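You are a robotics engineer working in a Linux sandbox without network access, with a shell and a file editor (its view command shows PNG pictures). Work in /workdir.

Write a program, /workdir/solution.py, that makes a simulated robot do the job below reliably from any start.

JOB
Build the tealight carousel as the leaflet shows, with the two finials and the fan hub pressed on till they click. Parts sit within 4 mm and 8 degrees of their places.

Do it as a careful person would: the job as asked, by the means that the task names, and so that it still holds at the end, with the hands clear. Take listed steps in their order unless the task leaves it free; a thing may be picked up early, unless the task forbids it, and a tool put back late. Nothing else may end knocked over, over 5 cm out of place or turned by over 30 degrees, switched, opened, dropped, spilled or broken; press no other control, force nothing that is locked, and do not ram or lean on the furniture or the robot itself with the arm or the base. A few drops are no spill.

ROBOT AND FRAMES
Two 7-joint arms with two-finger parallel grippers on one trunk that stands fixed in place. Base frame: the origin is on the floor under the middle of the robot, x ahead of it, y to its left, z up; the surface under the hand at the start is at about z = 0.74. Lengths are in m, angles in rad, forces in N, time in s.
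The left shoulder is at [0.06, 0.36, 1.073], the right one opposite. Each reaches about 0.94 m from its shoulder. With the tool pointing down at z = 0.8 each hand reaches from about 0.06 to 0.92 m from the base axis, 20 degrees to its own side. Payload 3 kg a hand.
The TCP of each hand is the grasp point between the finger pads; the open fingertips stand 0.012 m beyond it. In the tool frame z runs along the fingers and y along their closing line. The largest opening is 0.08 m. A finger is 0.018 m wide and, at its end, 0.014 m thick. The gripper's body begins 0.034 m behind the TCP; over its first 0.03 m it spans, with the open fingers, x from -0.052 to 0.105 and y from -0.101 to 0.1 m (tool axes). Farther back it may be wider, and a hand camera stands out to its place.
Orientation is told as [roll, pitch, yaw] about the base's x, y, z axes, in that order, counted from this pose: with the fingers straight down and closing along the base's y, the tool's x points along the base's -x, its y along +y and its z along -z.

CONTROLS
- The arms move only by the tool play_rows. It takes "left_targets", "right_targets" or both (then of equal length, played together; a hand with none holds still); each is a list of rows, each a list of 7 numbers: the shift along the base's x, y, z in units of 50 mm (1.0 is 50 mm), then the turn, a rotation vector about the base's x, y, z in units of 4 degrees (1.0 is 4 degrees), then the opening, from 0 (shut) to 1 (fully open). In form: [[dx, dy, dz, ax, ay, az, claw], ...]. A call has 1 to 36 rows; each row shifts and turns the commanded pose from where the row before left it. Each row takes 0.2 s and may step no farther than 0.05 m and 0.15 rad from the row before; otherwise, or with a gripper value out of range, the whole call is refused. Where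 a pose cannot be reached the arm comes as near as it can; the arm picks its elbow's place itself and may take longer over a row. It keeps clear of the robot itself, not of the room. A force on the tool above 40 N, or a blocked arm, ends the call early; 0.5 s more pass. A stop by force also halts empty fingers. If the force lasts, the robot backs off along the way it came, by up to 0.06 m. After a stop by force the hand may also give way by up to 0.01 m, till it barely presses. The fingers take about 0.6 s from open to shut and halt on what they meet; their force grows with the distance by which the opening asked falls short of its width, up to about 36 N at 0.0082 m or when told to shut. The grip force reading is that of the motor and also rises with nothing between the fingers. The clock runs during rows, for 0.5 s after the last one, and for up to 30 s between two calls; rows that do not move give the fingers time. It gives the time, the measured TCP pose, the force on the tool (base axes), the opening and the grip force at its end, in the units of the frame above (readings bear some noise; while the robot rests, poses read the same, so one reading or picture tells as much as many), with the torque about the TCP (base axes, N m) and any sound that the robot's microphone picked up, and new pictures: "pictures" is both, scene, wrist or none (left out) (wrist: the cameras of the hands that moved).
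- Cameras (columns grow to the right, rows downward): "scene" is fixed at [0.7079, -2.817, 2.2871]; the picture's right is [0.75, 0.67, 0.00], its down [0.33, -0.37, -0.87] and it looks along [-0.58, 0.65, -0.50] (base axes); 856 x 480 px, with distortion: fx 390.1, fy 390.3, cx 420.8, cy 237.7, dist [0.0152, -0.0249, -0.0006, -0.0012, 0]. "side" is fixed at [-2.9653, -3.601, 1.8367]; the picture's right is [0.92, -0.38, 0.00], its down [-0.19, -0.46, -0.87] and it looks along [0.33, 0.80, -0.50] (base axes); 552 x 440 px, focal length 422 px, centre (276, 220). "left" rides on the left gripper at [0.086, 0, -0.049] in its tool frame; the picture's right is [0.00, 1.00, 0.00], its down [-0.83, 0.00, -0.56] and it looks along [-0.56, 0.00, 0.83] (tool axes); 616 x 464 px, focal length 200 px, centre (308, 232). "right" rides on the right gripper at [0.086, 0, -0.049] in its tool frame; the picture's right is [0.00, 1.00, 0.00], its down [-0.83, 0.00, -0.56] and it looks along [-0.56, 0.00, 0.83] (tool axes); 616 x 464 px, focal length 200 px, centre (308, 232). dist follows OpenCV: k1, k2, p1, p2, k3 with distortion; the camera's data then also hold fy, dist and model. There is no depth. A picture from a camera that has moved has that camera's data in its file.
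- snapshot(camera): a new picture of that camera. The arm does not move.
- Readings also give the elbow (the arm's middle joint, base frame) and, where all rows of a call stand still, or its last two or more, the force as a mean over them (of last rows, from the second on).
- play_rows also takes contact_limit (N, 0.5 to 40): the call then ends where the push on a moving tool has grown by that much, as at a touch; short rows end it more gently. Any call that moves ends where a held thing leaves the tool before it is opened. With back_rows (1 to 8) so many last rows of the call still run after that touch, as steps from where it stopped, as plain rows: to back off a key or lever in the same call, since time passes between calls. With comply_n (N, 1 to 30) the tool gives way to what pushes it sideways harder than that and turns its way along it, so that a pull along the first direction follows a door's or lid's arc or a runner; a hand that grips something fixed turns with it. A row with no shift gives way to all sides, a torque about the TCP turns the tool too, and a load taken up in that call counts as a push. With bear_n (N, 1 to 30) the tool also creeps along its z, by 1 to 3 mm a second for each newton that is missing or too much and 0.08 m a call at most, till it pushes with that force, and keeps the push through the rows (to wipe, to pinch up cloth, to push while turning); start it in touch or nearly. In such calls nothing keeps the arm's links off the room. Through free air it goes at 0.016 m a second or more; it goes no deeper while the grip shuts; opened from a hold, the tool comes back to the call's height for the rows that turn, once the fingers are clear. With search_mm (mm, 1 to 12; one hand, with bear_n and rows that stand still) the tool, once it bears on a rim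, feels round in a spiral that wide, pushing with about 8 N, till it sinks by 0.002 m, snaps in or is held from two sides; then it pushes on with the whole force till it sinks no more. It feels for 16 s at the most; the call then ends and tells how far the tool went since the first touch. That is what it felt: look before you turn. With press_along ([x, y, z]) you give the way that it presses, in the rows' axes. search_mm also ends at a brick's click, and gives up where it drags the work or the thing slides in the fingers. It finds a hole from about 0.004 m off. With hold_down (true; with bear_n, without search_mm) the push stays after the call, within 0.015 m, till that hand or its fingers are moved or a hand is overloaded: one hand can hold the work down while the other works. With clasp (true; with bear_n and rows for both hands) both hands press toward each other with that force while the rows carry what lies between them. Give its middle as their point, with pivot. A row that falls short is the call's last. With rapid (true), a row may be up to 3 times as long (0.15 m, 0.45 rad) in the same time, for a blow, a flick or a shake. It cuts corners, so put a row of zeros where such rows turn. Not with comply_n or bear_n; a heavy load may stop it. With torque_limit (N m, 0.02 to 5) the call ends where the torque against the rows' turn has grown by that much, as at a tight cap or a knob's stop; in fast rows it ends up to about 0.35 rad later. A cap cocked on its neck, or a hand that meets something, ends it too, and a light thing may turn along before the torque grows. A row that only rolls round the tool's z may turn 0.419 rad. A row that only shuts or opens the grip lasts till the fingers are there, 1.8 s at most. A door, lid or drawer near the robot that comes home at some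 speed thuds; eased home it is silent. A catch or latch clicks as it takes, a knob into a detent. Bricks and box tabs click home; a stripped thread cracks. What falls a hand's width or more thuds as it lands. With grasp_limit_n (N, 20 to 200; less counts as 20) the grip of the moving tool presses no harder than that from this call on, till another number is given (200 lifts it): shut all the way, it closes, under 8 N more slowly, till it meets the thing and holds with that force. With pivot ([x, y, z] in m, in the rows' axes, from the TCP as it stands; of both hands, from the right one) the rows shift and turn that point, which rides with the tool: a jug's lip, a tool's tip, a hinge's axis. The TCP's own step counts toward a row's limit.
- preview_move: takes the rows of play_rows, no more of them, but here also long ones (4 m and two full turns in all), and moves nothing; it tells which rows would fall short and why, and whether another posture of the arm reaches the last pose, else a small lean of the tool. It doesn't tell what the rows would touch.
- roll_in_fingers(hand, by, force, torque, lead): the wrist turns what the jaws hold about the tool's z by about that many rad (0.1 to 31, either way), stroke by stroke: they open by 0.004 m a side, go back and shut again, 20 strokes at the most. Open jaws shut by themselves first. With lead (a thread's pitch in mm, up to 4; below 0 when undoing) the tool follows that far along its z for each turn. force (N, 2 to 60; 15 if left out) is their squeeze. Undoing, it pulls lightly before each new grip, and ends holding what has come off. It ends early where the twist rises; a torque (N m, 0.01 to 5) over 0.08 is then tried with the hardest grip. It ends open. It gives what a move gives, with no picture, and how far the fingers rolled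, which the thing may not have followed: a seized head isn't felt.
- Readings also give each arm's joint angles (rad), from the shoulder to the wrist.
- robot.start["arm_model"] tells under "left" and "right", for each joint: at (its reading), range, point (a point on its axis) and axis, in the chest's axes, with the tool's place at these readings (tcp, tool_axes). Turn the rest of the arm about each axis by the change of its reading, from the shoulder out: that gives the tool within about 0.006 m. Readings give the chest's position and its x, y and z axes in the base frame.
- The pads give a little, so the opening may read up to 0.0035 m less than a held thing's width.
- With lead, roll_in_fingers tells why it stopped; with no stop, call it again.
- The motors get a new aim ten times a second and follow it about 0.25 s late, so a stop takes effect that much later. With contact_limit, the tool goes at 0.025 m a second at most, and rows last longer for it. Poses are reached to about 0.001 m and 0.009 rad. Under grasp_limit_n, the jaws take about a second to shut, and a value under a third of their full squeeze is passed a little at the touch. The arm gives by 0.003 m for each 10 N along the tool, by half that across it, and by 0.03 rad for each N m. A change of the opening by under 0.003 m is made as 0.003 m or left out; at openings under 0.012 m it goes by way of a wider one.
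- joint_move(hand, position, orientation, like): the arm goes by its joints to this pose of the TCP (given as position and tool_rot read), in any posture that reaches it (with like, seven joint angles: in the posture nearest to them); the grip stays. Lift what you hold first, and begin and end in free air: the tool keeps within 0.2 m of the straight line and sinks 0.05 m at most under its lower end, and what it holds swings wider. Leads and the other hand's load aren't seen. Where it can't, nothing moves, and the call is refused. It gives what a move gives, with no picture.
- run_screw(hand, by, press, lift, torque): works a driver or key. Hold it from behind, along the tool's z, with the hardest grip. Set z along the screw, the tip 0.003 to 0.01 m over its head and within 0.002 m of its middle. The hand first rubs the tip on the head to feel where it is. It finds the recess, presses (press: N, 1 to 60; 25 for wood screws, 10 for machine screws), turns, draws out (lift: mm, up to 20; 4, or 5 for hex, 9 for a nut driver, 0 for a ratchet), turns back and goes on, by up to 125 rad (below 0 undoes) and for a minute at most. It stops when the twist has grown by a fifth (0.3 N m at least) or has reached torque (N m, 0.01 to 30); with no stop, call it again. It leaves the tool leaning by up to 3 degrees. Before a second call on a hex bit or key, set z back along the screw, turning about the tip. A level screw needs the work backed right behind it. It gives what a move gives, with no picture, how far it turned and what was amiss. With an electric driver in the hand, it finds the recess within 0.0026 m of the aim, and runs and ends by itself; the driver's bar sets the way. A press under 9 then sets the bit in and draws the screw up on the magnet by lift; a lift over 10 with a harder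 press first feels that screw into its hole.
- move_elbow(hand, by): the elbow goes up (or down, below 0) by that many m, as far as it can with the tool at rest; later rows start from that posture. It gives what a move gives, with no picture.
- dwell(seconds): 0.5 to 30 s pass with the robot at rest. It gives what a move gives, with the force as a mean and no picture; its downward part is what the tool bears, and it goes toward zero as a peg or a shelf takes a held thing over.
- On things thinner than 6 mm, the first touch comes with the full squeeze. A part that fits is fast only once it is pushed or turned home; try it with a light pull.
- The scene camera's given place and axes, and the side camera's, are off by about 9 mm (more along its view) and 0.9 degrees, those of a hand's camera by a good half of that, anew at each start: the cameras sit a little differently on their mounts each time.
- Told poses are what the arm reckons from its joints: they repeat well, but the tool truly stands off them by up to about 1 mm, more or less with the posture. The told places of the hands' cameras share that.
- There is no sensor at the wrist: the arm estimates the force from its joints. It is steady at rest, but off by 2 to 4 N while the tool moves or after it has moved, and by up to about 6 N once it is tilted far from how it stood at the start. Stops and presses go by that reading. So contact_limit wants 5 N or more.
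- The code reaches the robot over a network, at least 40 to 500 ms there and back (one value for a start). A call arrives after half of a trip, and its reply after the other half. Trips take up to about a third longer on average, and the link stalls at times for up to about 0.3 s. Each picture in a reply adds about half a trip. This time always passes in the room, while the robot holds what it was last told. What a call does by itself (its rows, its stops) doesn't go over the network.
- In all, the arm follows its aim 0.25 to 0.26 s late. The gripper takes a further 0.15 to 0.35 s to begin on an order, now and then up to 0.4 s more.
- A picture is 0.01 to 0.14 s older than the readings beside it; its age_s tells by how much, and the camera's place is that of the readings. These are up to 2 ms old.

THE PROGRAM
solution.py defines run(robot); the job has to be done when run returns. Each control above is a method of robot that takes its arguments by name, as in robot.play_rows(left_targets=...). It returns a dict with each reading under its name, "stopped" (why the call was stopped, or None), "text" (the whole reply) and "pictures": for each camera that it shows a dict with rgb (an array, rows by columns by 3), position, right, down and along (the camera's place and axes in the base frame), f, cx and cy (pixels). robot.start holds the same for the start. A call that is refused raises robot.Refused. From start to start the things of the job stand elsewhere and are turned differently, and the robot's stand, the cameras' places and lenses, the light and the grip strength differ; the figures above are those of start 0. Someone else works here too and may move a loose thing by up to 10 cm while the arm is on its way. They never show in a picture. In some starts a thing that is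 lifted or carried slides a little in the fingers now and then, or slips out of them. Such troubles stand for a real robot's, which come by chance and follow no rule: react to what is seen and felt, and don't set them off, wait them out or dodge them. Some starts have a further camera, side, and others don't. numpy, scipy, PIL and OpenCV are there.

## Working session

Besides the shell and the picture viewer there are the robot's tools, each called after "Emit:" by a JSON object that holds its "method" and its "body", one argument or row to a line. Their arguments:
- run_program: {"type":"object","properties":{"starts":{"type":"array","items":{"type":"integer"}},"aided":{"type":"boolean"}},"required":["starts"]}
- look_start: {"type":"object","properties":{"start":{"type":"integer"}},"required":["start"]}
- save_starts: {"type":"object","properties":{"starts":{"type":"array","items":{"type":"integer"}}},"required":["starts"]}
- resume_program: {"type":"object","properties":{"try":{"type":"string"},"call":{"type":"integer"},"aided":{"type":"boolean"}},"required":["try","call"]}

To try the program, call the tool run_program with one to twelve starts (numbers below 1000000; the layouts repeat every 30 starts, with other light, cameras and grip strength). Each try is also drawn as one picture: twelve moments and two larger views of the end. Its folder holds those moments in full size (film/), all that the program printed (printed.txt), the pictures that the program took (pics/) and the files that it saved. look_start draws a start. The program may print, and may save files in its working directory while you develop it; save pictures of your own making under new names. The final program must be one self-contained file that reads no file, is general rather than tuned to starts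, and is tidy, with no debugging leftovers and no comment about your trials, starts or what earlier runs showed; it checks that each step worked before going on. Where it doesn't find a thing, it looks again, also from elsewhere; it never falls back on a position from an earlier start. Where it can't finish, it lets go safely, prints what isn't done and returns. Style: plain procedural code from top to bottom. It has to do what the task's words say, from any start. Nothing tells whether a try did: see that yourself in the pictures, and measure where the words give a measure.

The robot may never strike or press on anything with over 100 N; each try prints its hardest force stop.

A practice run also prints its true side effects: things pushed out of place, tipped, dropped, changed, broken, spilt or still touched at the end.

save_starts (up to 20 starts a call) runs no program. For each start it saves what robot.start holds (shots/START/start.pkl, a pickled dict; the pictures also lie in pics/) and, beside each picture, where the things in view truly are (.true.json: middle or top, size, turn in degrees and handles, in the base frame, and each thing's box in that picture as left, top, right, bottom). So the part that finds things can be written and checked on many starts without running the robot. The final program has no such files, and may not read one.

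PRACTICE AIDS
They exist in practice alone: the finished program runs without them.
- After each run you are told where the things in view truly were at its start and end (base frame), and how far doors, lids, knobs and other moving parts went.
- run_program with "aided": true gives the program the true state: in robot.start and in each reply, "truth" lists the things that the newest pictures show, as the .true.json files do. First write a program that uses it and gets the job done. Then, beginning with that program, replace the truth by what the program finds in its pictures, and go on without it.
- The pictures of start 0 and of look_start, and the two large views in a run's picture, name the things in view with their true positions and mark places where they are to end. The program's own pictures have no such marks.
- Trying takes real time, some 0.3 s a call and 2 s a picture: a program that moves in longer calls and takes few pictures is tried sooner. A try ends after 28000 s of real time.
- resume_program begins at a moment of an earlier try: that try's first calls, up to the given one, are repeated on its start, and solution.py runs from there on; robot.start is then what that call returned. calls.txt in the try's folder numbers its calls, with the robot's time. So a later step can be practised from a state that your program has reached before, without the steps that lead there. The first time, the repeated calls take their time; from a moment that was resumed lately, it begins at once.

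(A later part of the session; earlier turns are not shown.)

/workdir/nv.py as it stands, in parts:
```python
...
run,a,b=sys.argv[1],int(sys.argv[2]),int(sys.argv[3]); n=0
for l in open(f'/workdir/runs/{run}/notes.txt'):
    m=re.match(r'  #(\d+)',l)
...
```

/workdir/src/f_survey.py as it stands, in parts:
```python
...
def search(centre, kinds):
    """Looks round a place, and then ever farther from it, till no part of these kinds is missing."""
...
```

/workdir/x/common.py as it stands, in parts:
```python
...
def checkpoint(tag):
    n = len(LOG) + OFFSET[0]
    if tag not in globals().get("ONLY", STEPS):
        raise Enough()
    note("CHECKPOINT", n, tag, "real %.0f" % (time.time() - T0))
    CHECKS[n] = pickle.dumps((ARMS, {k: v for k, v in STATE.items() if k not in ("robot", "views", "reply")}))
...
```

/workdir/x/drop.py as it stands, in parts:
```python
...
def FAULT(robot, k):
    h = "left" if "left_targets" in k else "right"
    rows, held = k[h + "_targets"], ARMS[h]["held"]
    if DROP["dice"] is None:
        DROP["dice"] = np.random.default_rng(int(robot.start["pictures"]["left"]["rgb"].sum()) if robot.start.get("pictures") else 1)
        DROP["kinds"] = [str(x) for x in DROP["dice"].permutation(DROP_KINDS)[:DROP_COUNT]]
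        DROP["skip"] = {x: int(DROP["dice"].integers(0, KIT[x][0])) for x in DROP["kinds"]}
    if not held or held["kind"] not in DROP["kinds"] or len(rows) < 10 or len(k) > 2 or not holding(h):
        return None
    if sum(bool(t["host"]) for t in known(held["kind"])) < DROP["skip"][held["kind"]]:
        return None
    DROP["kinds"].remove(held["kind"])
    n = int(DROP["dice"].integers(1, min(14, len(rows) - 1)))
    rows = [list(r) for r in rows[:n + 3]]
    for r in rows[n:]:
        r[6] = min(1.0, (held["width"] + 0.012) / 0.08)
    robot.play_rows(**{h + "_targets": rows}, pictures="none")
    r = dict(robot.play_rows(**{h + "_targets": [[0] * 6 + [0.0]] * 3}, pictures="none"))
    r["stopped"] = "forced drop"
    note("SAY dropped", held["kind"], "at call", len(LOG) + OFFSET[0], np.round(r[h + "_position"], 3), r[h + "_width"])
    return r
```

Emit:
{"method": "run_program", "body": {
  "starts": [144,145,146,147,148,149,150,151,152,153,154,166]
}}

```text
start 144: the program ran to its end; ended at 1425 s after 767 calls; force stops 0; side effects: none; picture: runs/039_start144/film.png
truly, at the start (base frame, m): carousel base middle [0.515, 0.174, 0.75], turned -85.0 degrees; carousel turntable middle [0.637, -0.157, 0.817], turned -85.0 degrees; green wooden tree middle [0.514, -0.103, 0.778], turned -85.0 degrees; green wooden tree middle [0.519, -0.156, 0.778], turned -85.0 degrees; green wooden tree middle [0.524, -0.208, 0.778], turned -85.0 degrees; turned pillar middle [0.652, 0.003, 0.808], turned -85.0 degrees; turned pillar middle [0.657, -0.052, 0.808], turned -85.0 degrees; cross beam middle [0.54, 0.397, 0.772], turned -3.0 degrees; fan vane middle [0.425, 0.5, 0.775], turned 87.0 degrees; fan vane middle [0.473, 0.497, 0.775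], turned 87.0 degrees; fan vane middle [0.521, 0.494, 0.775], turned 87.0 degrees; fan vane middle [0.569, 0.492, 0.775], turned 87.0 degrees; fan vane middle [0.617, 0.489, 0.775], turned 87.0 degrees; fan vane middle [0.665, 0.487, 0.775], turned 87.0 degrees; cream tealight middle [0.366, 0.335, 0.759], turned 85.0 degrees; cream tealight middle [0.501, 0.338, 0.766], turned -93.0 degrees
truly, at the end (base frame, m): carousel base middle [0.515, 0.174, 0.75], turned -85.0 degrees; carousel turntable middle [0.518, 0.171, 0.819], turned -86.0 degrees; green wooden tree middle [0.534, 0.146, 0.793], turned -38.0 degrees; green wooden tree middle [0.486, 0.17, 0.795], turned 10.0 degrees; green wooden tree middle [0.5, -0.108, 0.769], turned 180.0 degrees; turned pillar middle [0.652, 0.003, 0.808], turned -85.0 degrees; turned pillar middle [0.657, -0.052, 0.808], turned -85.0 degrees; cross beam middle [0.54, 0.397, 0.772], turned -3.0 degrees; fan vane middle [0.425, 0.5, 0.775], turned 87.0 degrees; fan vane middle [0.473, 0.497, 0.775], turned 87.0 degrees; fan vane middle [0.521, 0.494, 0.775], turned 87.0 degrees; fan vane middle [0.569, 0.492, 0.775], turned 87.0 degrees; fan vane middle [0.617, 0.489, 0.775], turned 87.0 degrees; fan vane middle [0.665, 0.487, 0.775], turned 87.0 degrees; cream tealight middle [0.463, 0.122, 0.761], turned 1.0 degrees; cream tealight middle [0.455, 0.215, 0.761], turned -117.0 degrees
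Not done: tree, pillar, beam, finial, hub, vane

start 145: the program ran to its end; ended at 2856 s after 1368 calls; force stops 0; side effects: carousel tip0 on the floor; picture: runs/039_start145/film.png
truly, at the start (base frame, m): carousel base middle [0.504, 0.103, 0.75], turned -83.0 degrees; carousel turntable middle [0.57, -0.215, 0.817], turned -90.0 degrees; green wooden tree middle [0.453, -0.15, 0.778], turned -90.0 degrees; green wooden tree middle [0.4, -0.318, 0.768], turned 96.0 degrees; green wooden tree middle [0.493, -0.328, 0.768], turned 62.0 degrees; turned pillar middle [0.6, -0.057, 0.808], turned -90.0 degrees; turned pillar middle [0.6, -0.113, 0.808], turned -90.0 degrees; cross beam middle [0.498, 0.349, 0.772], turned 6.0 degrees; fan vane middle [0.37, 0.433, 0.775], turned 96.0 degrees; fan vane middle [0.417, 0.438, 0.775], turned 96.0 degrees; fan vane middle [0.465, 0.442, 0.775], turned 96.0 degrees; fan vane middle [0.513, 0.447, 0.775], turned 96.0 degrees; fan vane middle [0.561, 0.452, 0.775], turned 96.0 degrees; fan vane middle [0.608, 0.456, 0.775], turned 96.0 degrees; cream tealight middle [0.342, 0.301, 0.758], turned -78.0 degrees; cream tealight middle [0.425, 0.275, 0.766], turned 12.0 degrees
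truly, at the end (base frame, m): carousel base middle [0.505, 0.102, 0.75], turned -83.0 degrees; carousel turntable middle [0.505, 0.102, 0.819], turned -86.0 degrees; green wooden tree middle [0.522, 0.077, 0.794], turned -41.0 degrees; green wooden tree middle [0.518, 0.13, 0.794], turned 132.0 degrees; green wooden tree middle [0.474, 0.1, 0.794], turned 172.0 degrees; turned pillar middle [0.514, 0.023, 0.81], turned -83.0 degrees; turned pillar middle [0.495, 0.182, 0.81], turned -122.0 degrees; cross beam middle [0.505, 0.102, 0.861], turned -83.0 degrees; fan vane middle [0.37, 0.433, 0.775], turned 96.0 degrees; fan vane middle [0.417, 0.438, 0.775], turned 96.0 degrees; fan vane middle [0.465, 0.442, 0.775], turned 96.0 degrees; fan vane middle [0.513, 0.447, 0.775], turned 96.0 degrees; fan vane middle [0.561, 0.452, 0.775], turned 96.0 degrees; fan vane middle [0.608, 0.456, 0.775], turned 96.0 degrees; cream tealight middle [0.567, 0.061, 0.761], turned -126.0 degrees; cream tealight middle [0.443, 0.143, 0.761], turned 4.0 degrees
Not done: finial, hub, vane

start 146: the program ran to its end; ended at 960 s after 483 calls; force stops 0; side effects: none; picture: runs/039_start146/film.png
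truly, at the start (base frame, m): carousel base middle [0.538, 0.12, 0.75], turned -94.0 degrees; carousel turntable middle [0.62, -0.215, 0.817], turned -90.0 degrees; green wooden tree middle [0.503, -0.15, 0.778], turned -90.0 degrees; green wooden tree middle [0.465, -0.328, 0.768], turned -10.0 degrees; green wooden tree middle [0.62, -0.321, 0.768], turned -153.0 degrees; turned pillar middle [0.65, -0.057, 0.808], turned -90.0 degrees; turned pillar middle [0.65, -0.113, 0.808], turned -90.0 degrees; cross beam middle [0.541, 0.343, 0.772], turned -2.0 degrees; fan vane middle [0.424, 0.442, 0.775], turned 88.0 degrees; fan vane middle [0.472, 0.441, 0.775], turned 88.0 degrees; fan vane middle [0.52, 0.439, 0.775], turned 88.0 degrees; fan vane middle [0.568, 0.438, 0.775], turned 88.0 degrees; fan vane middle [0.616, 0.437, 0.775], turned 88.0 degrees; fan vane middle [0.664, 0.435, 0.775], turned 88.0 degrees; cream tealight middle [0.369, 0.287, 0.759], turned -95.0 degrees; cream tealight middle [0.504, 0.283, 0.766], turned -92.0 degrees
truly, at the end (base frame, m): carousel base middle [0.538, 0.12, 0.75], turned -94.0 degrees; carousel turntable middle [0.536, 0.117, 0.819], turned -75.0 degrees; green wooden tree middle [0.545, 0.148, 0.795], turned 123.0 degrees; green wooden tree middle [0.507, 0.11, 0.793], turned 126.0 degrees; green wooden tree middle [0.559, 0.097, 0.794], turned 151.0 degrees; turned pillar middle [0.533, 0.04, 0.81], turned -81.0 degrees; turned pillar middle [0.552, 0.041, 0.773], turned -173.0 degrees; cross beam middle [0.541, 0.343, 0.772], turned -2.0 degrees; fan vane middle [0.424, 0.442, 0.775], turned 88.0 degrees; fan vane middle [0.472, 0.441, 0.775], turned 88.0 degrees; fan vane middle [0.52, 0.439, 0.775], turned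 88.0 degrees; fan vane middle [0.568, 0.438, 0.775], turned 88.0 degrees; fan vane middle [0.616, 0.437, 0.775], turned 88.0 degrees; fan vane middle [0.664, 0.435, 0.775], turned 88.0 degrees; cream tealight middle [0.592, 0.068, 0.761], turned -145.0 degrees; cream tealight middle [0.598, 0.164, 0.761], turned -100.0 degrees
Not done: pillar, beam, finial, hub, vane

start 147: the program ran to its end; ended at 1861 s after 793 calls; force stops 0; side effects: none; picture: runs/039_start147/film.png
truly, at the start (base frame, m): carousel base middle [0.618, 0.11, 0.75], turned -90.0 degrees; carousel turntable middle [0.669, -0.204, 0.817], turned -86.0 degrees; green wooden tree middle [0.547, -0.148, 0.778], turned -86.0 degrees; green wooden tree middle [0.576, -0.323, 0.768], turned 84.0 degrees; green wooden tree middle [0.504, -0.326, 0.768], turned -114.0 degrees; turned pillar middle [0.687, -0.044, 0.808], turned -86.0 degrees; turned pillar middle [0.691, -0.1, 0.808], turned -86.0 degrees; cross beam middle [0.588, 0.333, 0.772], turned 0.0 degrees; fan vane middle [0.468, 0.429, 0.775], turned 90.0 degrees; fan vane middle [0.516, 0.429, 0.775], turned 90.0 degrees; fan vane middle [0.564, 0.429, 0.775], turned 90.0 degrees; fan vane middle [0.612, 0.429, 0.775], turned 90.0 degrees; fan vane middle [0.66, 0.429, 0.775], turned 90.0 degrees; fan vane middle [0.708, 0.429, 0.775], turned 90.0 degrees; cream tealight middle [0.44, 0.227, 0.759], turned 178.0 degrees; cream tealight middle [0.549, 0.224, 0.759], turned 180.0 degrees
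truly, at the end (base frame, m): carousel base middle [0.619, 0.11, 0.75], turned -90.0 degrees; carousel turntable middle [0.621, 0.107, 0.819], turned -91.0 degrees; green wooden tree middle [0.635, 0.081, 0.793], turned 3.0 degrees; green wooden tree middle [0.589, 0.109, 0.795], turned -169.0 degrees; green wooden tree middle [0.534, -0.153, 0.769], turned 18.0 degrees; turned pillar middle [0.689, -0.044, 0.808], turned -86.0 degrees; turned pillar middle [0.693, -0.1, 0.808], turned -86.0 degrees; cross beam middle [0.588, 0.333, 0.772], turned 0.0 degrees; fan vane middle [0.468, 0.429, 0.775], turned 90.0 degrees; fan vane middle [0.516, 0.429, 0.775], turned 90.0 degrees; fan vane middle [0.564, 0.429, 0.775], turned 90.0 degrees; fan vane middle [0.612, 0.429, 0.775], turned 90.0 degrees; fan vane middle [0.66, 0.429, 0.775], turned 90.0 degrees; fan vane middle [0.708, 0.429, 0.775], turned 90.0 degrees; cream tealight middle [0.676, 0.061, 0.761], turned 141.0 degrees; cream tealight middle [0.562, 0.157, 0.761], turned 136.0 degrees
Not done: tree, pillar, beam, finial, hub, vane

start 148: the program ran to its end; ended at 3047 s after 1167 calls; force stops 0; side effects: carousel tip0 on the floor; picture: runs/039_start148/film.png
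truly, at the start (base frame, m): carousel base middle [0.542, 0.15, 0.75], turned -95.0 degrees; carousel turntable middle [0.57, -0.165, 0.817], turned -90.0 degrees; green wooden tree middle [0.516, -0.274, 0.768], turned 97.0 degrees; green wooden tree middle [0.419, -0.269, 0.768], turned 139.0 degrees; green wooden tree middle [0.556, -0.279, 0.768], turned 87.0 degrees; turned pillar middle [0.6, -0.007, 0.808], turned -90.0 degrees; turned pillar middle [0.6, -0.063, 0.808], turned -90.0 degrees; cross beam middle [0.491, 0.4, 0.772], turned 5.0 degrees; fan vane middle [0.364, 0.485, 0.775], turned 95.0 degrees; fan vane middle [0.412, 0.489, 0.775], turned 95.0 degrees; fan vane middle [0.46, 0.493, 0.775], turned 95.0 degrees; fan vane middle [0.507, 0.497, 0.775], turned 95.0 degrees; fan vane middle [0.555, 0.501, 0.775], turned 95.0 degrees; fan vane middle [0.603, 0.505, 0.775], turned 95.0 degrees; cream tealight middle [0.389, 0.294, 0.759], turned 178.0 degrees; cream tealight middle [0.462, 0.336, 0.766], turned -85.0 degrees
truly, at the end (base frame, m): carousel base middle [0.542, 0.153, 0.75], turned -97.0 degrees; carousel turntable middle [0.542, 0.153, 0.819], turned -98.0 degrees; green wooden tree middle [0.511, 0.158, 0.794], turned 120.0 degrees; green wooden tree middle [0.561, 0.178, 0.794], turned 12.0 degrees; green wooden tree middle [0.554, 0.124, 0.794], turned -13.0 degrees; turned pillar middle [0.552, 0.233, 0.81], turned -68.0 degrees; turned pillar middle [0.532, 0.074, 0.81], turned -137.0 degrees; cross beam middle [0.542, 0.153, 0.861], turned -97.0 degrees; fan vane middle [0.364, 0.485, 0.775], turned 95.0 degrees; fan vane middle [0.412, 0.489, 0.775], turned 95.0 degrees; fan vane middle [0.46, 0.493, 0.775], turned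 95.0 degrees; fan vane middle [0.507, 0.497, 0.775], turned 95.0 degrees; fan vane middle [0.555, 0.501, 0.775], turned 95.0 degrees; fan vane middle [0.603, 0.505, 0.775], turned 95.0 degrees; cream tealight middle [0.593, 0.099, 0.761], turned 174.0 degrees; cream tealight middle [0.492, 0.207, 0.761], turned -106.0 degrees
Not done: finial, hub, vane

start 149: the program ran to its end; ended at 1633 s after 754 calls; force stops 0; side effects: none; picture: runs/039_start149/film.png
truly, at the start (base frame, m): carousel base middle [0.474, 0.043, 0.75], turned -88.0 degrees; carousel turntable middle [0.57, -0.265, 0.817], turned -90.0 degrees; green wooden tree middle [0.453, -0.2, 0.778], turned -90.0 degrees; green wooden tree middle [0.374, -0.357, 0.768], turned 10.0 degrees; green wooden tree middle [0.531, -0.379, 0.768], turned 125.0 degrees; turned pillar middle [0.6, -0.107, 0.808], turned -90.0 degrees; turned pillar middle [0.6, -0.163, 0.808], turned -90.0 degrees; cross beam middle [0.491, 0.281, 0.772], turned 3.0 degrees; fan vane middle [0.367, 0.371, 0.775], turned 93.0 degrees; fan vane middle [0.415, 0.373, 0.775], turned 93.0 degrees; fan vane middle [0.463, 0.375, 0.775], turned 93.0 degrees; fan vane middle [0.511, 0.377, 0.775], turned 93.0 degrees; fan vane middle [0.559, 0.38, 0.775], turned 93.0 degrees; fan vane middle [0.607, 0.382, 0.775], turned 93.0 degrees; cream tealight middle [0.354, 0.256, 0.766], turned -23.0 degrees; cream tealight middle [0.43, 0.198, 0.766], turned -141.0 degrees
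truly, at the end (base frame, m): carousel base middle [0.474, 0.043, 0.75], turned -89.0 degrees; carousel turntable middle [0.472, 0.045, 0.819], turned -91.0 degrees; green wooden tree middle [0.489, 0.071, 0.794], turned -61.0 degrees; green wooden tree middle [0.442, 0.045, 0.793], turned 85.0 degrees; green wooden tree middle [0.588, -0.285, 0.769], turned -82.0 degrees; turned pillar middle [0.602, -0.108, 0.808], turned -90.0 degrees; turned pillar middle [0.602, -0.164, 0.808], turned -90.0 degrees; cross beam middle [0.491, 0.281, 0.772], turned 3.0 degrees; fan vane middle [0.367, 0.371, 0.775], turned 93.0 degrees; fan vane middle [0.415, 0.373, 0.775], turned 93.0 degrees; fan vane middle [0.463, 0.375, 0.775], turned 93.0 degrees; fan vane middle [0.511, 0.377, 0.775], turned 93.0 degrees; fan vane middle [0.559, 0.38, 0.775], turned 93.0 degrees; fan vane middle [0.607, 0.382, 0.775], turned 93.0 degrees; cream tealight middle [0.533, -0.004, 0.761], turned -54.0 degrees; cream tealight middle [0.53, 0.091, 0.761], turned -139.0 degrees
Not done: tree, pillar, beam, finial, hub, vane

start 150: the program ran to its end; ended at 1430 s after 757 calls; force stops 0; side effects: none; picture: runs/039_start150/film.png
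truly, at the start (base frame, m): carousel base middle [0.631, -0.041, 0.75], turned -84.0 degrees; carousel turntable middle [0.72, -0.365, 0.817], turned -90.0 degrees; green wooden tree middle [0.598, -0.479, 0.768], turned 2.0 degrees; green wooden tree middle [0.603, -0.353, 0.778], turned -90.0 degrees; green wooden tree middle [0.603, -0.406, 0.778], turned -90.0 degrees; turned pillar middle [0.75, -0.207, 0.808], turned -90.0 degrees; turned pillar middle [0.75, -0.263, 0.808], turned -90.0 degrees; cross beam middle [0.645, 0.204, 0.772], turned 1.0 degrees; fan vane middle [0.523, 0.297, 0.775], turned 91.0 degrees; fan vane middle [0.571, 0.298, 0.775], turned 91.0 degrees; fan vane middle [0.619, 0.299, 0.775], turned 91.0 degrees; fan vane middle [0.667, 0.3, 0.775], turned 91.0 degrees; fan vane middle [0.715, 0.301, 0.775], turned 91.0 degrees; fan vane middle [0.763, 0.302, 0.775], turned 91.0 degrees; cream tealight middle [0.521, 0.137, 0.766], turned -14.0 degrees; cream tealight middle [0.583, 0.136, 0.766], turned 160.0 degrees
truly, at the end (base frame, m): carousel base middle [0.632, -0.041, 0.75], turned -84.0 degrees; carousel turntable middle [0.631, -0.039, 0.819], turned -85.0 degrees; green wooden tree middle [0.6, -0.042, 0.794], turned 113.0 degrees; green wooden tree middle [0.69, -0.384, 0.769], turned 138.0 degrees; green wooden tree middle [0.644, -0.011, 0.793], turned 6.0 degrees; turned pillar middle [0.75, -0.207, 0.808], turned -90.0 degrees; turned pillar middle [0.75, -0.263, 0.808], turned -90.0 degrees; cross beam middle [0.645, 0.204, 0.772], turned 1.0 degrees; fan vane middle [0.523, 0.297, 0.775], turned 91.0 degrees; fan vane middle [0.571, 0.298, 0.775], turned 91.0 degrees; fan vane middle [0.619, 0.299, 0.775],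 turned 91.0 degrees; fan vane middle [0.667, 0.3, 0.775], turned 91.0 degrees; fan vane middle [0.715, 0.301, 0.775], turned 91.0 degrees; fan vane middle [0.763, 0.302, 0.775], turned 91.0 degrees; cream tealight middle [0.684, 0.012, 0.761], turned -9.0 degrees; cream tealight middle [0.57, 0.0, 0.761], turned 152.0 degrees
Not done: tree, pillar, beam, finial, hub, vane

start 151: the program ran to its end; ended at 1506 s after 783 calls; force stops 0; side effects: none; picture: runs/039_start151/film.png
truly, at the start (base frame, m): carousel base middle [0.694, 0.152, 0.75], turned -89.0 degrees; carousel turntable middle [0.72, -0.165, 0.817], turned -90.0 degrees; green wooden tree middle [0.603, -0.1, 0.778], turned -90.0 degrees; green wooden tree middle [0.603, -0.153, 0.778], turned -90.0 degrees; green wooden tree middle [0.553, -0.267, 0.768], turned -49.0 degrees; turned pillar middle [0.75, -0.007, 0.808], turned -90.0 degrees; turned pillar middle [0.75, -0.063, 0.808], turned -90.0 degrees; cross beam middle [0.638, 0.383, 0.772], turned 0.0 degrees; fan vane middle [0.518, 0.479, 0.775], turned 90.0 degrees; fan vane middle [0.566, 0.479, 0.775], turned 90.0 degrees; fan vane middle [0.614, 0.479, 0.775], turned 90.0 degrees; fan vane middle [0.662, 0.479, 0.775], turned 90.0 degrees; fan vane middle [0.71, 0.479, 0.775], turned 90.0 degrees; fan vane middle [0.758, 0.479, 0.775], turned 90.0 degrees; cream tealight middle [0.495, 0.353, 0.766], turned -175.0 degrees; cream tealight middle [0.607, 0.275, 0.759], turned 0.0 degrees
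truly, at the end (base frame, m): carousel base middle [0.696, 0.155, 0.75], turned -92.0 degrees; carousel turntable middle [0.696, 0.153, 0.819], turned -91.0 degrees; green wooden tree middle [0.711, 0.127, 0.793], turned 0.0 degrees; green wooden tree middle [0.665, 0.154, 0.794], turned -62.0 degrees; green wooden tree middle [0.639, -0.184, 0.769], turned -46.0 degrees; turned pillar middle [0.75, -0.007, 0.808], turned -90.0 degrees; turned pillar middle [0.75, -0.063, 0.808], turned -90.0 degrees; cross beam middle [0.638, 0.383, 0.772], turned 0.0 degrees; fan vane middle [0.518, 0.479, 0.775], turned 90.0 degrees; fan vane middle [0.566, 0.479, 0.775], turned 90.0 degrees; fan vane middle [0.614, 0.479, 0.775], turned 90.0 degrees; fan vane middle [0.662, 0.479, 0.775], turned 90.0 degrees; fan vane middle [0.71, 0.479, 0.775], turned 90.0 degrees; fan vane middle [0.758, 0.479, 0.775], turned 90.0 degrees; cream tealight middle [0.639, 0.11, 0.761], turned 158.0 degrees; cream tealight middle [0.751, 0.106, 0.761], turned 96.0 degrees
Not done: tree, pillar, beam, finial, hub, vane

start 152: the program ran to its end; ended at 940 s after 463 calls; force stops 0; side effects: none; picture: runs/039_start152/film.png
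truly, at the start (base frame, m): carousel base middle [0.514, 0.026, 0.75], turned -90.0 degrees; carousel turntable middle [0.57, -0.315, 0.817], turned -90.0 degrees; green wooden tree middle [0.453, -0.25, 0.778], turned -90.0 degrees; green wooden tree middle [0.503, -0.423, 0.768], turned -179.0 degrees; green wooden tree middle [0.42, -0.429, 0.768], turned -170.0 degrees; turned pillar middle [0.6, -0.157, 0.808], turned -90.0 degrees; turned pillar middle [0.6, -0.213, 0.808], turned -90.0 degrees; cross beam middle [0.488, 0.233, 0.772], turned 0.0 degrees; fan vane middle [0.368, 0.329, 0.775], turned 90.0 degrees; fan vane middle [0.416, 0.329, 0.775], turned 90.0 degrees; fan vane middle [0.464, 0.329, 0.775], turned 90.0 degrees; fan vane middle [0.512, 0.329, 0.775], turned 90.0 degrees; fan vane middle [0.56, 0.329, 0.775], turned 90.0 degrees; fan vane middle [0.608, 0.329, 0.775], turned 90.0 degrees; cream tealight middle [0.345, 0.217, 0.766], turned -169.0 degrees; cream tealight middle [0.453, 0.172, 0.766], turned -90.0 degrees
truly, at the end (base frame, m): carousel base middle [0.515, 0.026, 0.75], turned -90.0 degrees; carousel turntable middle [0.514, 0.026, 0.819], turned -89.0 degrees; green wooden tree middle [0.529, 0.054, 0.794], turned -59.0 degrees; green wooden tree middle [0.484, 0.026, 0.794], turned -56.0 degrees; green wooden tree middle [0.53, 0.0, 0.794], turned 74.0 degrees; turned pillar middle [0.497, -0.074, 0.769], turned 16.0 degrees; turned pillar middle [0.514, -0.054, 0.81], turned -76.0 degrees; cross beam middle [0.488, 0.233, 0.772], turned 0.0 degrees; fan vane middle [0.368, 0.329, 0.775], turned 90.0 degrees; fan vane middle [0.416, 0.329, 0.775], turned 90.0 degrees; fan vane middle [0.464, 0.329, 0.775], turned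 90.0 degrees; fan vane middle [0.512, 0.329, 0.775], turned 90.0 degrees; fan vane middle [0.56, 0.329, 0.775], turned 90.0 degrees; fan vane middle [0.608, 0.329, 0.775], turned 90.0 degrees; cream tealight middle [0.571, -0.021, 0.761], turned 169.0 degrees; cream tealight middle [0.457, -0.022, 0.761], turned -102.0 degrees
Not done: pillar, beam, finial, hub, vane

start 153: the program ran to its end; ended at 1365 s after 743 calls; force stops 0; side effects: none; picture: runs/039_start153/film.png
truly, at the start (base frame, m): carousel base middle [0.623, -0.007, 0.75], turned -88.0 degrees; carousel turntable middle [0.681, -0.32, 0.817], turned -91.0 degrees; green wooden tree middle [0.565, -0.253, 0.778], turned -91.0 degrees; green wooden tree middle [0.542, -0.405, 0.768], turned -138.0 degrees; green wooden tree middle [0.618, -0.429, 0.768], turned -25.0 degrees; turned pillar middle [0.714, -0.162, 0.808], turned -91.0 degrees; turned pillar middle [0.713, -0.218, 0.808], turned -91.0 degrees; cross beam middle [0.588, 0.233, 0.772], turned 0.0 degrees; fan vane middle [0.468, 0.329, 0.775], turned 90.0 degrees; fan vane middle [0.516, 0.329, 0.775], turned 90.0 degrees; fan vane middle [0.564, 0.329, 0.775], turned 90.0 degrees; fan vane middle [0.612, 0.329, 0.775], turned 90.0 degrees; fan vane middle [0.66, 0.329, 0.775], turned 90.0 degrees; fan vane middle [0.708, 0.329, 0.775], turned 90.0 degrees; cream tealight middle [0.44, 0.16, 0.766], turned 93.0 degrees; cream tealight middle [0.447, 0.231, 0.766], turned 49.0 degrees
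truly, at the end (base frame, m): carousel base middle [0.629, 0.01, 0.75], turned -89.0 degrees; carousel turntable middle [0.629, 0.01, 0.819], turned -86.0 degrees; green wooden tree middle [0.646, -0.016, 0.794], turned 178.0 degrees; green wooden tree middle [0.597, 0.008, 0.794], turned -73.0 degrees; green wooden tree middle [0.642, 0.037, 0.794], turned 20.0 degrees; turned pillar middle [0.627, 0.09, 0.81], turned -9.0 degrees; turned pillar middle [0.63, -0.07, 0.81], turned -76.0 degrees; cross beam middle [0.629, 0.01, 0.861], turned -89.0 degrees; fan vane middle [0.468, 0.329, 0.775], turned 90.0 degrees; fan vane middle [0.516, 0.329, 0.775], turned 90.0 degrees; fan vane middle [0.564, 0.329, 0.775], turned 90.0 degrees; fan vane middle [0.612, 0.329, 0.775], turned 90.0 degrees; fan vane middle [0.66, 0.329, 0.775], turned 90.0 degrees; fan vane middle [0.708, 0.329, 0.775], turned 90.0 degrees; cream tealight middle [0.571, 0.056, 0.761], turned 94.0 degrees; cream tealight middle [0.573, -0.04, 0.761], turned 23.0 degrees
The robot refused a move: row 1 steps farther than a row can; nothing moved
Not done: finial, hub, vane

start 154: the program ran to its end; ended at 1280 s after 624 calls; force stops 0; side effects: none; picture: runs/039_start154/film.png
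truly, at the start (base frame, m): carousel base middle [0.648, -0.02, 0.75], turned -87.0 degrees; carousel turntable middle [0.679, -0.366, 0.817], turned -91.0 degrees; green wooden tree middle [0.563, -0.3, 0.778], turned -91.0 degrees; green wooden tree middle [0.562, -0.353, 0.778], turned -91.0 degrees; green wooden tree middle [0.562, -0.406, 0.778], turned -91.0 degrees; turned pillar middle [0.711, -0.209, 0.808], turned -91.0 degrees; turned pillar middle [0.71, -0.265, 0.808], turned -91.0 degrees; cross beam middle [0.588, 0.195, 0.772], turned 1.0 degrees; fan vane middle [0.466, 0.287, 0.775], turned 92.0 degrees; fan vane middle [0.514, 0.289, 0.775], turned 92.0 degrees; fan vane middle [0.562, 0.29, 0.775], turned 91.0 degrees; fan vane middle [0.61, 0.291, 0.775], turned 91.0 degrees; fan vane middle [0.658, 0.292, 0.775], turned 91.0 degrees; fan vane middle [0.706, 0.294, 0.775], turned 91.0 degrees; cream tealight middle [0.42, 0.147, 0.759], turned 90.0 degrees; cream tealight middle [0.555, 0.133, 0.766], turned -89.0 degrees
truly, at the end (base frame, m): carousel base middle [0.649, -0.02, 0.75], turned -87.0 degrees; carousel turntable middle [0.649, -0.02, 0.819], turned -86.0 degrees; green wooden tree middle [0.662, 0.008, 0.794], turned -42.0 degrees; green wooden tree middle [0.618, -0.022, 0.794], turned 65.0 degrees; green wooden tree middle [0.667, -0.046, 0.794], turned -164.0 degrees; turned pillar middle [0.645, 0.06, 0.81], turned -115.0 degrees; turned pillar middle [0.653, -0.1, 0.81], turned -90.0 degrees; cross beam middle [0.649, -0.02, 0.861], turned -87.0 degrees; fan vane middle [0.466, 0.287, 0.775], turned 91.0 degrees; fan vane middle [0.514, 0.289, 0.775], turned 91.0 degrees; fan vane middle [0.562, 0.29, 0.775],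 turned 91.0 degrees; fan vane middle [0.61, 0.291, 0.775], turned 91.0 degrees; fan vane middle [0.658, 0.292, 0.775], turned 91.0 degrees; fan vane middle [0.706, 0.294, 0.775], turned 91.0 degrees; cream tealight middle [0.704, 0.031, 0.761], turned 39.0 degrees; cream tealight middle [0.59, 0.024, 0.761], turned -85.0 degrees
Not done: finial, hub, vane

start 166: the program ran to its end; ended at 3121 s after 1481 calls; force stops 0; side effects: none; picture: runs/039_start166/film.png
truly, at the start (base frame, m): carousel base middle [0.581, 0.009, 0.75], turned -89.0 degrees; carousel turntable middle [0.62, -0.315, 0.817], turned -90.0 degrees; green wooden tree middle [0.503, -0.25, 0.778], turned -90.0 degrees; green wooden tree middle [0.576, -0.425, 0.768], turned -148.0 degrees; green wooden tree middle [0.503, -0.356, 0.778], turned -90.0 degrees; turned pillar middle [0.65, -0.157, 0.808], turned -90.0 degrees; turned pillar middle [0.65, -0.213, 0.808], turned -90.0 degrees; cross beam middle [0.538, 0.233, 0.772], turned 0.0 degrees; fan vane middle [0.418, 0.329, 0.775], turned 90.0 degrees; fan vane middle [0.466, 0.329, 0.775], turned 90.0 degrees; fan vane middle [0.514, 0.329, 0.775], turned 90.0 degrees; fan vane middle [0.562, 0.329, 0.775], turned 90.0 degrees; fan vane middle [0.61, 0.329, 0.775], turned 90.0 degrees; fan vane middle [0.658, 0.329, 0.775], turned 90.0 degrees; cream tealight middle [0.401, 0.153, 0.766], turned 19.0 degrees; cream tealight middle [0.497, 0.154, 0.766], turned -143.0 degrees
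truly, at the end (base frame, m): carousel base middle [0.581, 0.008, 0.75], turned -88.0 degrees; carousel turntable middle [0.58, 0.008, 0.819], turned -88.0 degrees; green wooden tree middle [0.595, 0.035, 0.794], turned -58.0 degrees; green wooden tree middle [0.55, 0.007, 0.794], turned -25.0 degrees; green wooden tree middle [0.597, -0.018, 0.794], turned -166.0 degrees; turned pillar middle [0.584, -0.072, 0.81], turned -77.0 degrees; turned pillar middle [0.578, 0.088, 0.81], turned 7.0 degrees; cross beam middle [0.581, 0.008, 0.861], turned -88.0 degrees; fan vane middle [0.636, 0.045, 0.909], turned 33.0 degrees; fan vane middle [0.437, -0.175, 0.768], turned 75.0 degrees; fan vane middle [0.52, 0.039, 0.908], turned 153.0 degrees; fan vane middle [0.64, -0.021, 0.909], turned -27.0 degrees; fan vane middle [0.576, 0.075, 0.908], turned 93.0 degrees; fan vane middle [0.524, -0.028, 0.909], turned -147.0 degrees; cream tealight middle [0.526, -0.042, 0.761], turned 19.0 degrees; cream tealight middle [0.636, 0.057, 0.761], turned -146.0 degrees
Not done: vane
```

```bash
cd /workdir; cat > nf.py <<'EOF'
#!/usr/bin/env python3
# nf.py RUN kind [n]: condensed notes from the forced drop of that kind on
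import sys,re
run,kind=sys.argv[1:3]; n=int(sys.argv[3]) if len(sys.argv)>3 else 30
L=open(f'/workdir/runs/{run}/notes.txt').read().splitlines()
i=next((k for k,l in enumerate(L) if l.startswith('SAY dropped '+kind)),0)
out=[]
for l in L[i:]:
    if l.startswith('CHECKPOINT') and kind not in l: break
    if re.match(r'   (shown|spin)|  #|searched|CHECKPOINT',l) or l.endswith(' inf'): continue
    if l.startswith('  cand') and float(l.split('good ')[1].split()[0])<0.5: continue
    out.append(re.sub(r'(\d\.\d\d\d)\d+',r'\1',l).replace(', ',' ')[:150])
print('==',run,kind,len(out)); print('\n'.join(out[:n]))
EOF
chmod +x nf.py; for r in 144 147 149; do ./nf.py 039_start$r tree 26; done
```

```text
== 039_start144 tree 94
SAY dropped tree at call 251 [0.491 -0.086 0.888] 0.0
SAY setback tree at call 254 
  cand tree True [-53.169 -262.565 8.626] 95 score 0.58 good 0.66 low 18.4 True
  cand tree True [-53.466 -262.729 7.796] 105 score 0.62 good 0.76 low 19.1 True
choose tree roll 0 3.03 right [0.52 -0.153 0.78 60.0 15.0 -0.0] [0.482 0.172 0.796 155.202 15.0 0.0] tilt 0
locate tree 2 0.9 [0.1 -0.6 0.2 0.0 0.0 0.0] [0.518 -0.156 0.758] tilt 0.0
inspect tree 0.7 [-0.0 -0.0 -1.5 -1.2 -1.2 -0.3]
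locate turntable 2 0.82 [0.2 -0.4 1.7 -0.6 0.6 -0.2] [0.515 0.173 0.761] tilt 0.9
inspect tree 0.71 [0.2 0.2 -0.1 -0.2 0.4 -0.1]
locate turntable 3 0.84 [0.2 0.1 -0.0 -0.1 0.0 0.0] [0.515 0.173 0.761] tilt 1.0
over [-0.0 -0.0 10.4 0.0 -0.2 0.2]
inserted tree [-0.935 1.072 -2.117]
locate tree 1 0.61 [-0.4 1.2 -0.5 0.7 -0.7 -0.0] [0.484 0.172 0.775] tilt 0.0
choose tree roll 0 2.89 left [0.512 -0.104 0.781 -135.0 15.0 0.0] [0.534 0.146 0.798 -85.185 14.32 -0.766] tilt 1
locate tree 2 0.84 [0.8 0.3 -0.7 0.0 0.0 0.0] [0.514 -0.102 0.758] tilt 0.0
inspect tree 0.79 [0.1 -0.6 0.7 -0.4 0.7 -0.1]
locate turntable 2 0.94 [-0.6 0.4 -1.1 -0.4 -3.1 -0.6] [0.515 0.173 0.760] tilt 2.6
inspect tree 0.72 [-0.2 0.2 0.2 -0.2 -0.4 -0.0]
locate turntable 3 0.97 [-0.1 0.1 -0.0 0.1 0.0 0.0] [0.515 0.173 0.760] tilt 2.6
over [0.0 0.1 11.6 -0.1 -0.3 0.0]
inserted tree [0.540 -1.270 -4.201]
locate tree 1 0.68 [1.7 0.1 -0.6 1.1 2.3 -0.0] [0.533 0.148 0.775] tilt 0.0
choose tree roll 0 5.33 left [0.452 -0.099 0.775 -135.385 -5.483 0.0] [0.499 -0.116 0.775 -95.385 -5.483 0.0] tilt 105
locate tree 2 0.83 [0.1 0.1 -2.1 3.3 -2.2 -0.5] [0.443 -0.107 0.773] tilt 101.6
inspect tree 0.58 [-0.0 -0.4 -1.1 0.0 -2.5 -0.1]
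SAY setback tree at call 343 shunt
== 039_start147 tree 97
SAY dropped tree at call 281 [0.518 -0.052 0.872] 0.0
SAY setback tree at call 284 
  cand tree True [-119.470 -168.574 8.023] 105 score 0.64 good 0.71 low 18.6 True
choose tree roll 0 3.1 right [0.578 -0.321 0.77 45.0 15.0 0.0] [0.586 0.111 0.795 149.874 15.0 -0.0] tilt 0
locate tree 2 0.91 [-0.4 -0.5 1.1 0.0 0.0 0.0] [0.576 -0.323 0.749] tilt 0.0
inspect tree 0.75 [-0.5 -0.2 0.7 -0.4 -1.1 -0.1]
locate turntable 2 0.85 [-0.0 0.2 1.8 -0.2 0.4 0.0] [0.619 0.109 0.761] tilt 0.5
inspect tree 0.7 [0.3 -0.1 -0.0 0.1 0.5 0.0]
locate turntable 3 0.92 [0.1 0.1 -0.1 0.0 -0.0 0.0] [0.619 0.109 0.760] tilt 0.4
over [0.4 -0.6 10.8 0.0 0.1 -0.1]
inserted tree [-0.516 1.000 -2.456]
locate tree 1 0.59 [-0.2 0.8 -0.7 0.2 -0.4 -0.0] [0.588 0.110 0.775] tilt 0.0
choose tree roll 0 3.34 left [0.545 -0.148 0.78 -180.0 15.0 0.0] [0.635 0.081 0.797 -90.184 14.775 -0.4] tilt 0
locate tree 2 0.82 [-0.2 -0.1 0.3 0.0 0.0 0.0] [0.547 -0.147 0.758] tilt 0.0
inspect tree 0.59 [0.5 -0.5 0.1 -1.0 1.1 -0.3]
locate turntable 2 0.82 [-0.2 -0.2 -0.2 -0.3 -3.0 -1.8] [0.619 0.109 0.760] tilt 2.7
inspect tree 0.68 [-0.2 0.4 0.2 -0.5 -0.4 -0.1]
locate turntable 3 0.79 [-0.1 0.5 0.6 0.3 0.0 -0.1] [0.619 0.110 0.761] tilt 2.6
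over [-0.3 0.1 11.0 -0.0 -0.1 0.1]
inserted tree [1.357 -0.987 -4.473]
locate tree 1 0.56 [2.4 0.1 -0.7 0.3 2.6 -0.0] [0.635 0.082 0.775] tilt 0.0
choose tree roll 11 5.88 right [0.502 -0.074 0.775 84.174 -3.316 4.165] [0.581 -0.157 0.774 66.682 -4.773 -2.932] tilt 105
locate tree 2 0.66 [0.7 0.1 -0.9 -0.4 -2.2 0.1] [0.503 -0.085 0.773] tilt 106.2
inspect tree 0.71 [-0.2 -0.4 -1.8 1.2 4.1 0.1]
SAY setback tree at call 374 shunt
  cand tree True [-33.794 -251.701 7.828] 106 score 0.71 good 0.77 low 18.6 True
== 039_start149 tree 94
SAY dropped tree at call 254 [0.379 -0.322 0.931] 0.0
SAY setback tree at call 257 
  cand tree False [-101.365 -399.075 16.934] 0 score 0.83 good 0.80 low 0.1 True
choose tree roll 0 2.71 right [0.532 -0.377 0.77 45.0 15.0 0.0] [0.489 0.072 0.795 91.271 15.0 0.0] tilt 0
locate tree 2 0.94 [-0.2 -0.6 0.7 0.0 0.0 0.0] [0.529 -0.379 0.748] tilt 0.0
SAY setback tree at call 286 
  cand tree False [55.912 -421.783 16.600] 0 score 0.84 good 0.90 low -0.3 True
choose tree roll 0 2.71 right [0.453 -0.198 0.779 60.0 15.0 -0.0] [0.489 0.072 0.795 91.271 15.0 0.0] tilt 0
locate tree 2 0.88 [-0.0 -0.3 0.5 0.0 0.0 0.0] [0.452 -0.200 0.758] tilt 0.0
inspect tree 0.62 [0.0 -0.1 -0.3 0.3 -0.2 0.1]
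locate turntable 2 0.82 [-0.1 -0.5 1.7 -0.2 0.1 -0.1] [0.473 0.042 0.760] tilt 0.2
inspect tree 0.69 [0.1 -0.0 -0.3 0.0 -0.2 -0.0]
locate turntable 3 0.83 [0.4 -0.5 0.4 -0.3 -0.2 0.3] [0.473 0.041 0.760] tilt 0.5
over [-0.3 0.6 10.9 -0.1 0.1 -0.2]
inserted tree [0.880 1.596 -2.625]
locate tree 1 0.57 [1.3 0.1 -0.7 0.5 0.1 -0.0] [0.49 0.069 0.774] tilt 0.0
choose tree roll 0 2.99 right [0.373 -0.354 0.77 75.0 15.0 0.0] [0.441 0.042 0.797 151.58 15.324 0.349] tilt 0
locate tree 2 0.76 [0.2 -1.1 1.3 0.0 0.0 0.0] [0.372 -0.357 0.749] tilt 0.0
inspect tree 0.75 [-0.7 -0.0 -0.5 -0.2 -2.2 -0.1]
locate turntable 2 0.89 [0.1 0.6 -0.1 -1.8 2.7 -0.4] [0.474 0.042 0.760] tilt 3.4
inspect tree 0.66 [0.3 -0.1 0.6 0.2 1.3 0.0]
locate turntable 3 0.85 [0.2 -0.0 -0.1 -0.0 -0.1 0.0] [0.474 0.042 0.760] tilt 3.3
over [-0.0 -0.1 10.6 0.1 -0.1 -0.1]
inserted tree [-0.706 1.263 -3.065]
locate tree 1 0.47 [0.4 2.0 -0.1 2.2 -2.5 -0.0] [0.444 0.044 0.776] tilt 0.0
choose tree roll 0 3.15 right [0.531 -0.377 0.769 45.0 15.0 0.0] [0.494 0.016 0.797 -29.807 16.049 -3.269] tilt 3
```

```bash
cd /workdir && cat > slips.py <<'EOF'
import glob,re,sys
n=0
for f in sorted(glob.glob('/workdir/runs/0*/notes.txt')):
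    run=f.split('/')[-2]
    if run[:3] not in sys.argv[1:]: continue
    L=open(f).read().splitlines(); kind=None; n+=1; out=[]
    for i,l in enumerate(L):
        if l.startswith('CHECKPOINT'): kind=l.split()[2]
        if 'held thing left' in l:
            row=re.search(r'row (\d+)',l).group(1); pos=re.search(r't=\S+ (\[.*?\])',l).group(1)
            c=next((x for x in L[i:] if x.startswith('  cand '+kind) and x.endswith('True') and float(x.split('good ')[1].split()[0])>0.6),'')
            m=re.search(r'\] (\d+) score.*low (\S+)',c)
            out.append('%s r%s/%s z%.2f ->%s'%(kind,row,l.split()[3],eval(pos)[2],m and m.groups()))
    if out: print(run,'; '.join(out))
print(n,'runs')
EOF
python3 slips.py 018 019 020 025 038 039
```

```text
018_start62 tealight r9/11 z0.82 ->None; turntable r4/25 z0.96 ->None
018_start65 tealight r9/14 z0.81 ->None
019_start82 turntable r4/25 z0.96 ->('0', '4.6')
020_start86 hub r13/19 z0.95 ->('0', '18.9')
020_start88 hub r1/16 z0.81 ->('0', '19.1')
020_start91 beam r7/22 z0.94 ->('0', '26.2'); hub r5/17 z0.88 ->('0', '18.7'); hub r8/17 z0.94 ->('25', '19.1')
025_start122 tealight r4/4 z0.80 ->('0', '18.4')
025_start124 turntable r4/25 z0.97 ->('0', '5.5')
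038_start135 tealight r3/10 z0.82 ->('0', '18.4'); tealight r10/15 z0.84 ->('0', '20.8'); tree r4/20 z0.86 ->('0', '10.5')
038_start139 tealight r7/17 z0.88 ->('0', '20.1')
038_start142 tree r11/21 z0.87 ->('0', '17.7')
039_start145 finial r35/36 z0.89 ->None
039_start149 tree r6/31 z0.89 ->('0', '-0.3'); tree r12/20 z0.87 ->('0', '17.8'); tree r11/19 z0.87 ->('106', '18.8')
039_start152 tree r13/22 z0.88 ->('0', '18.5')
68 runs
```

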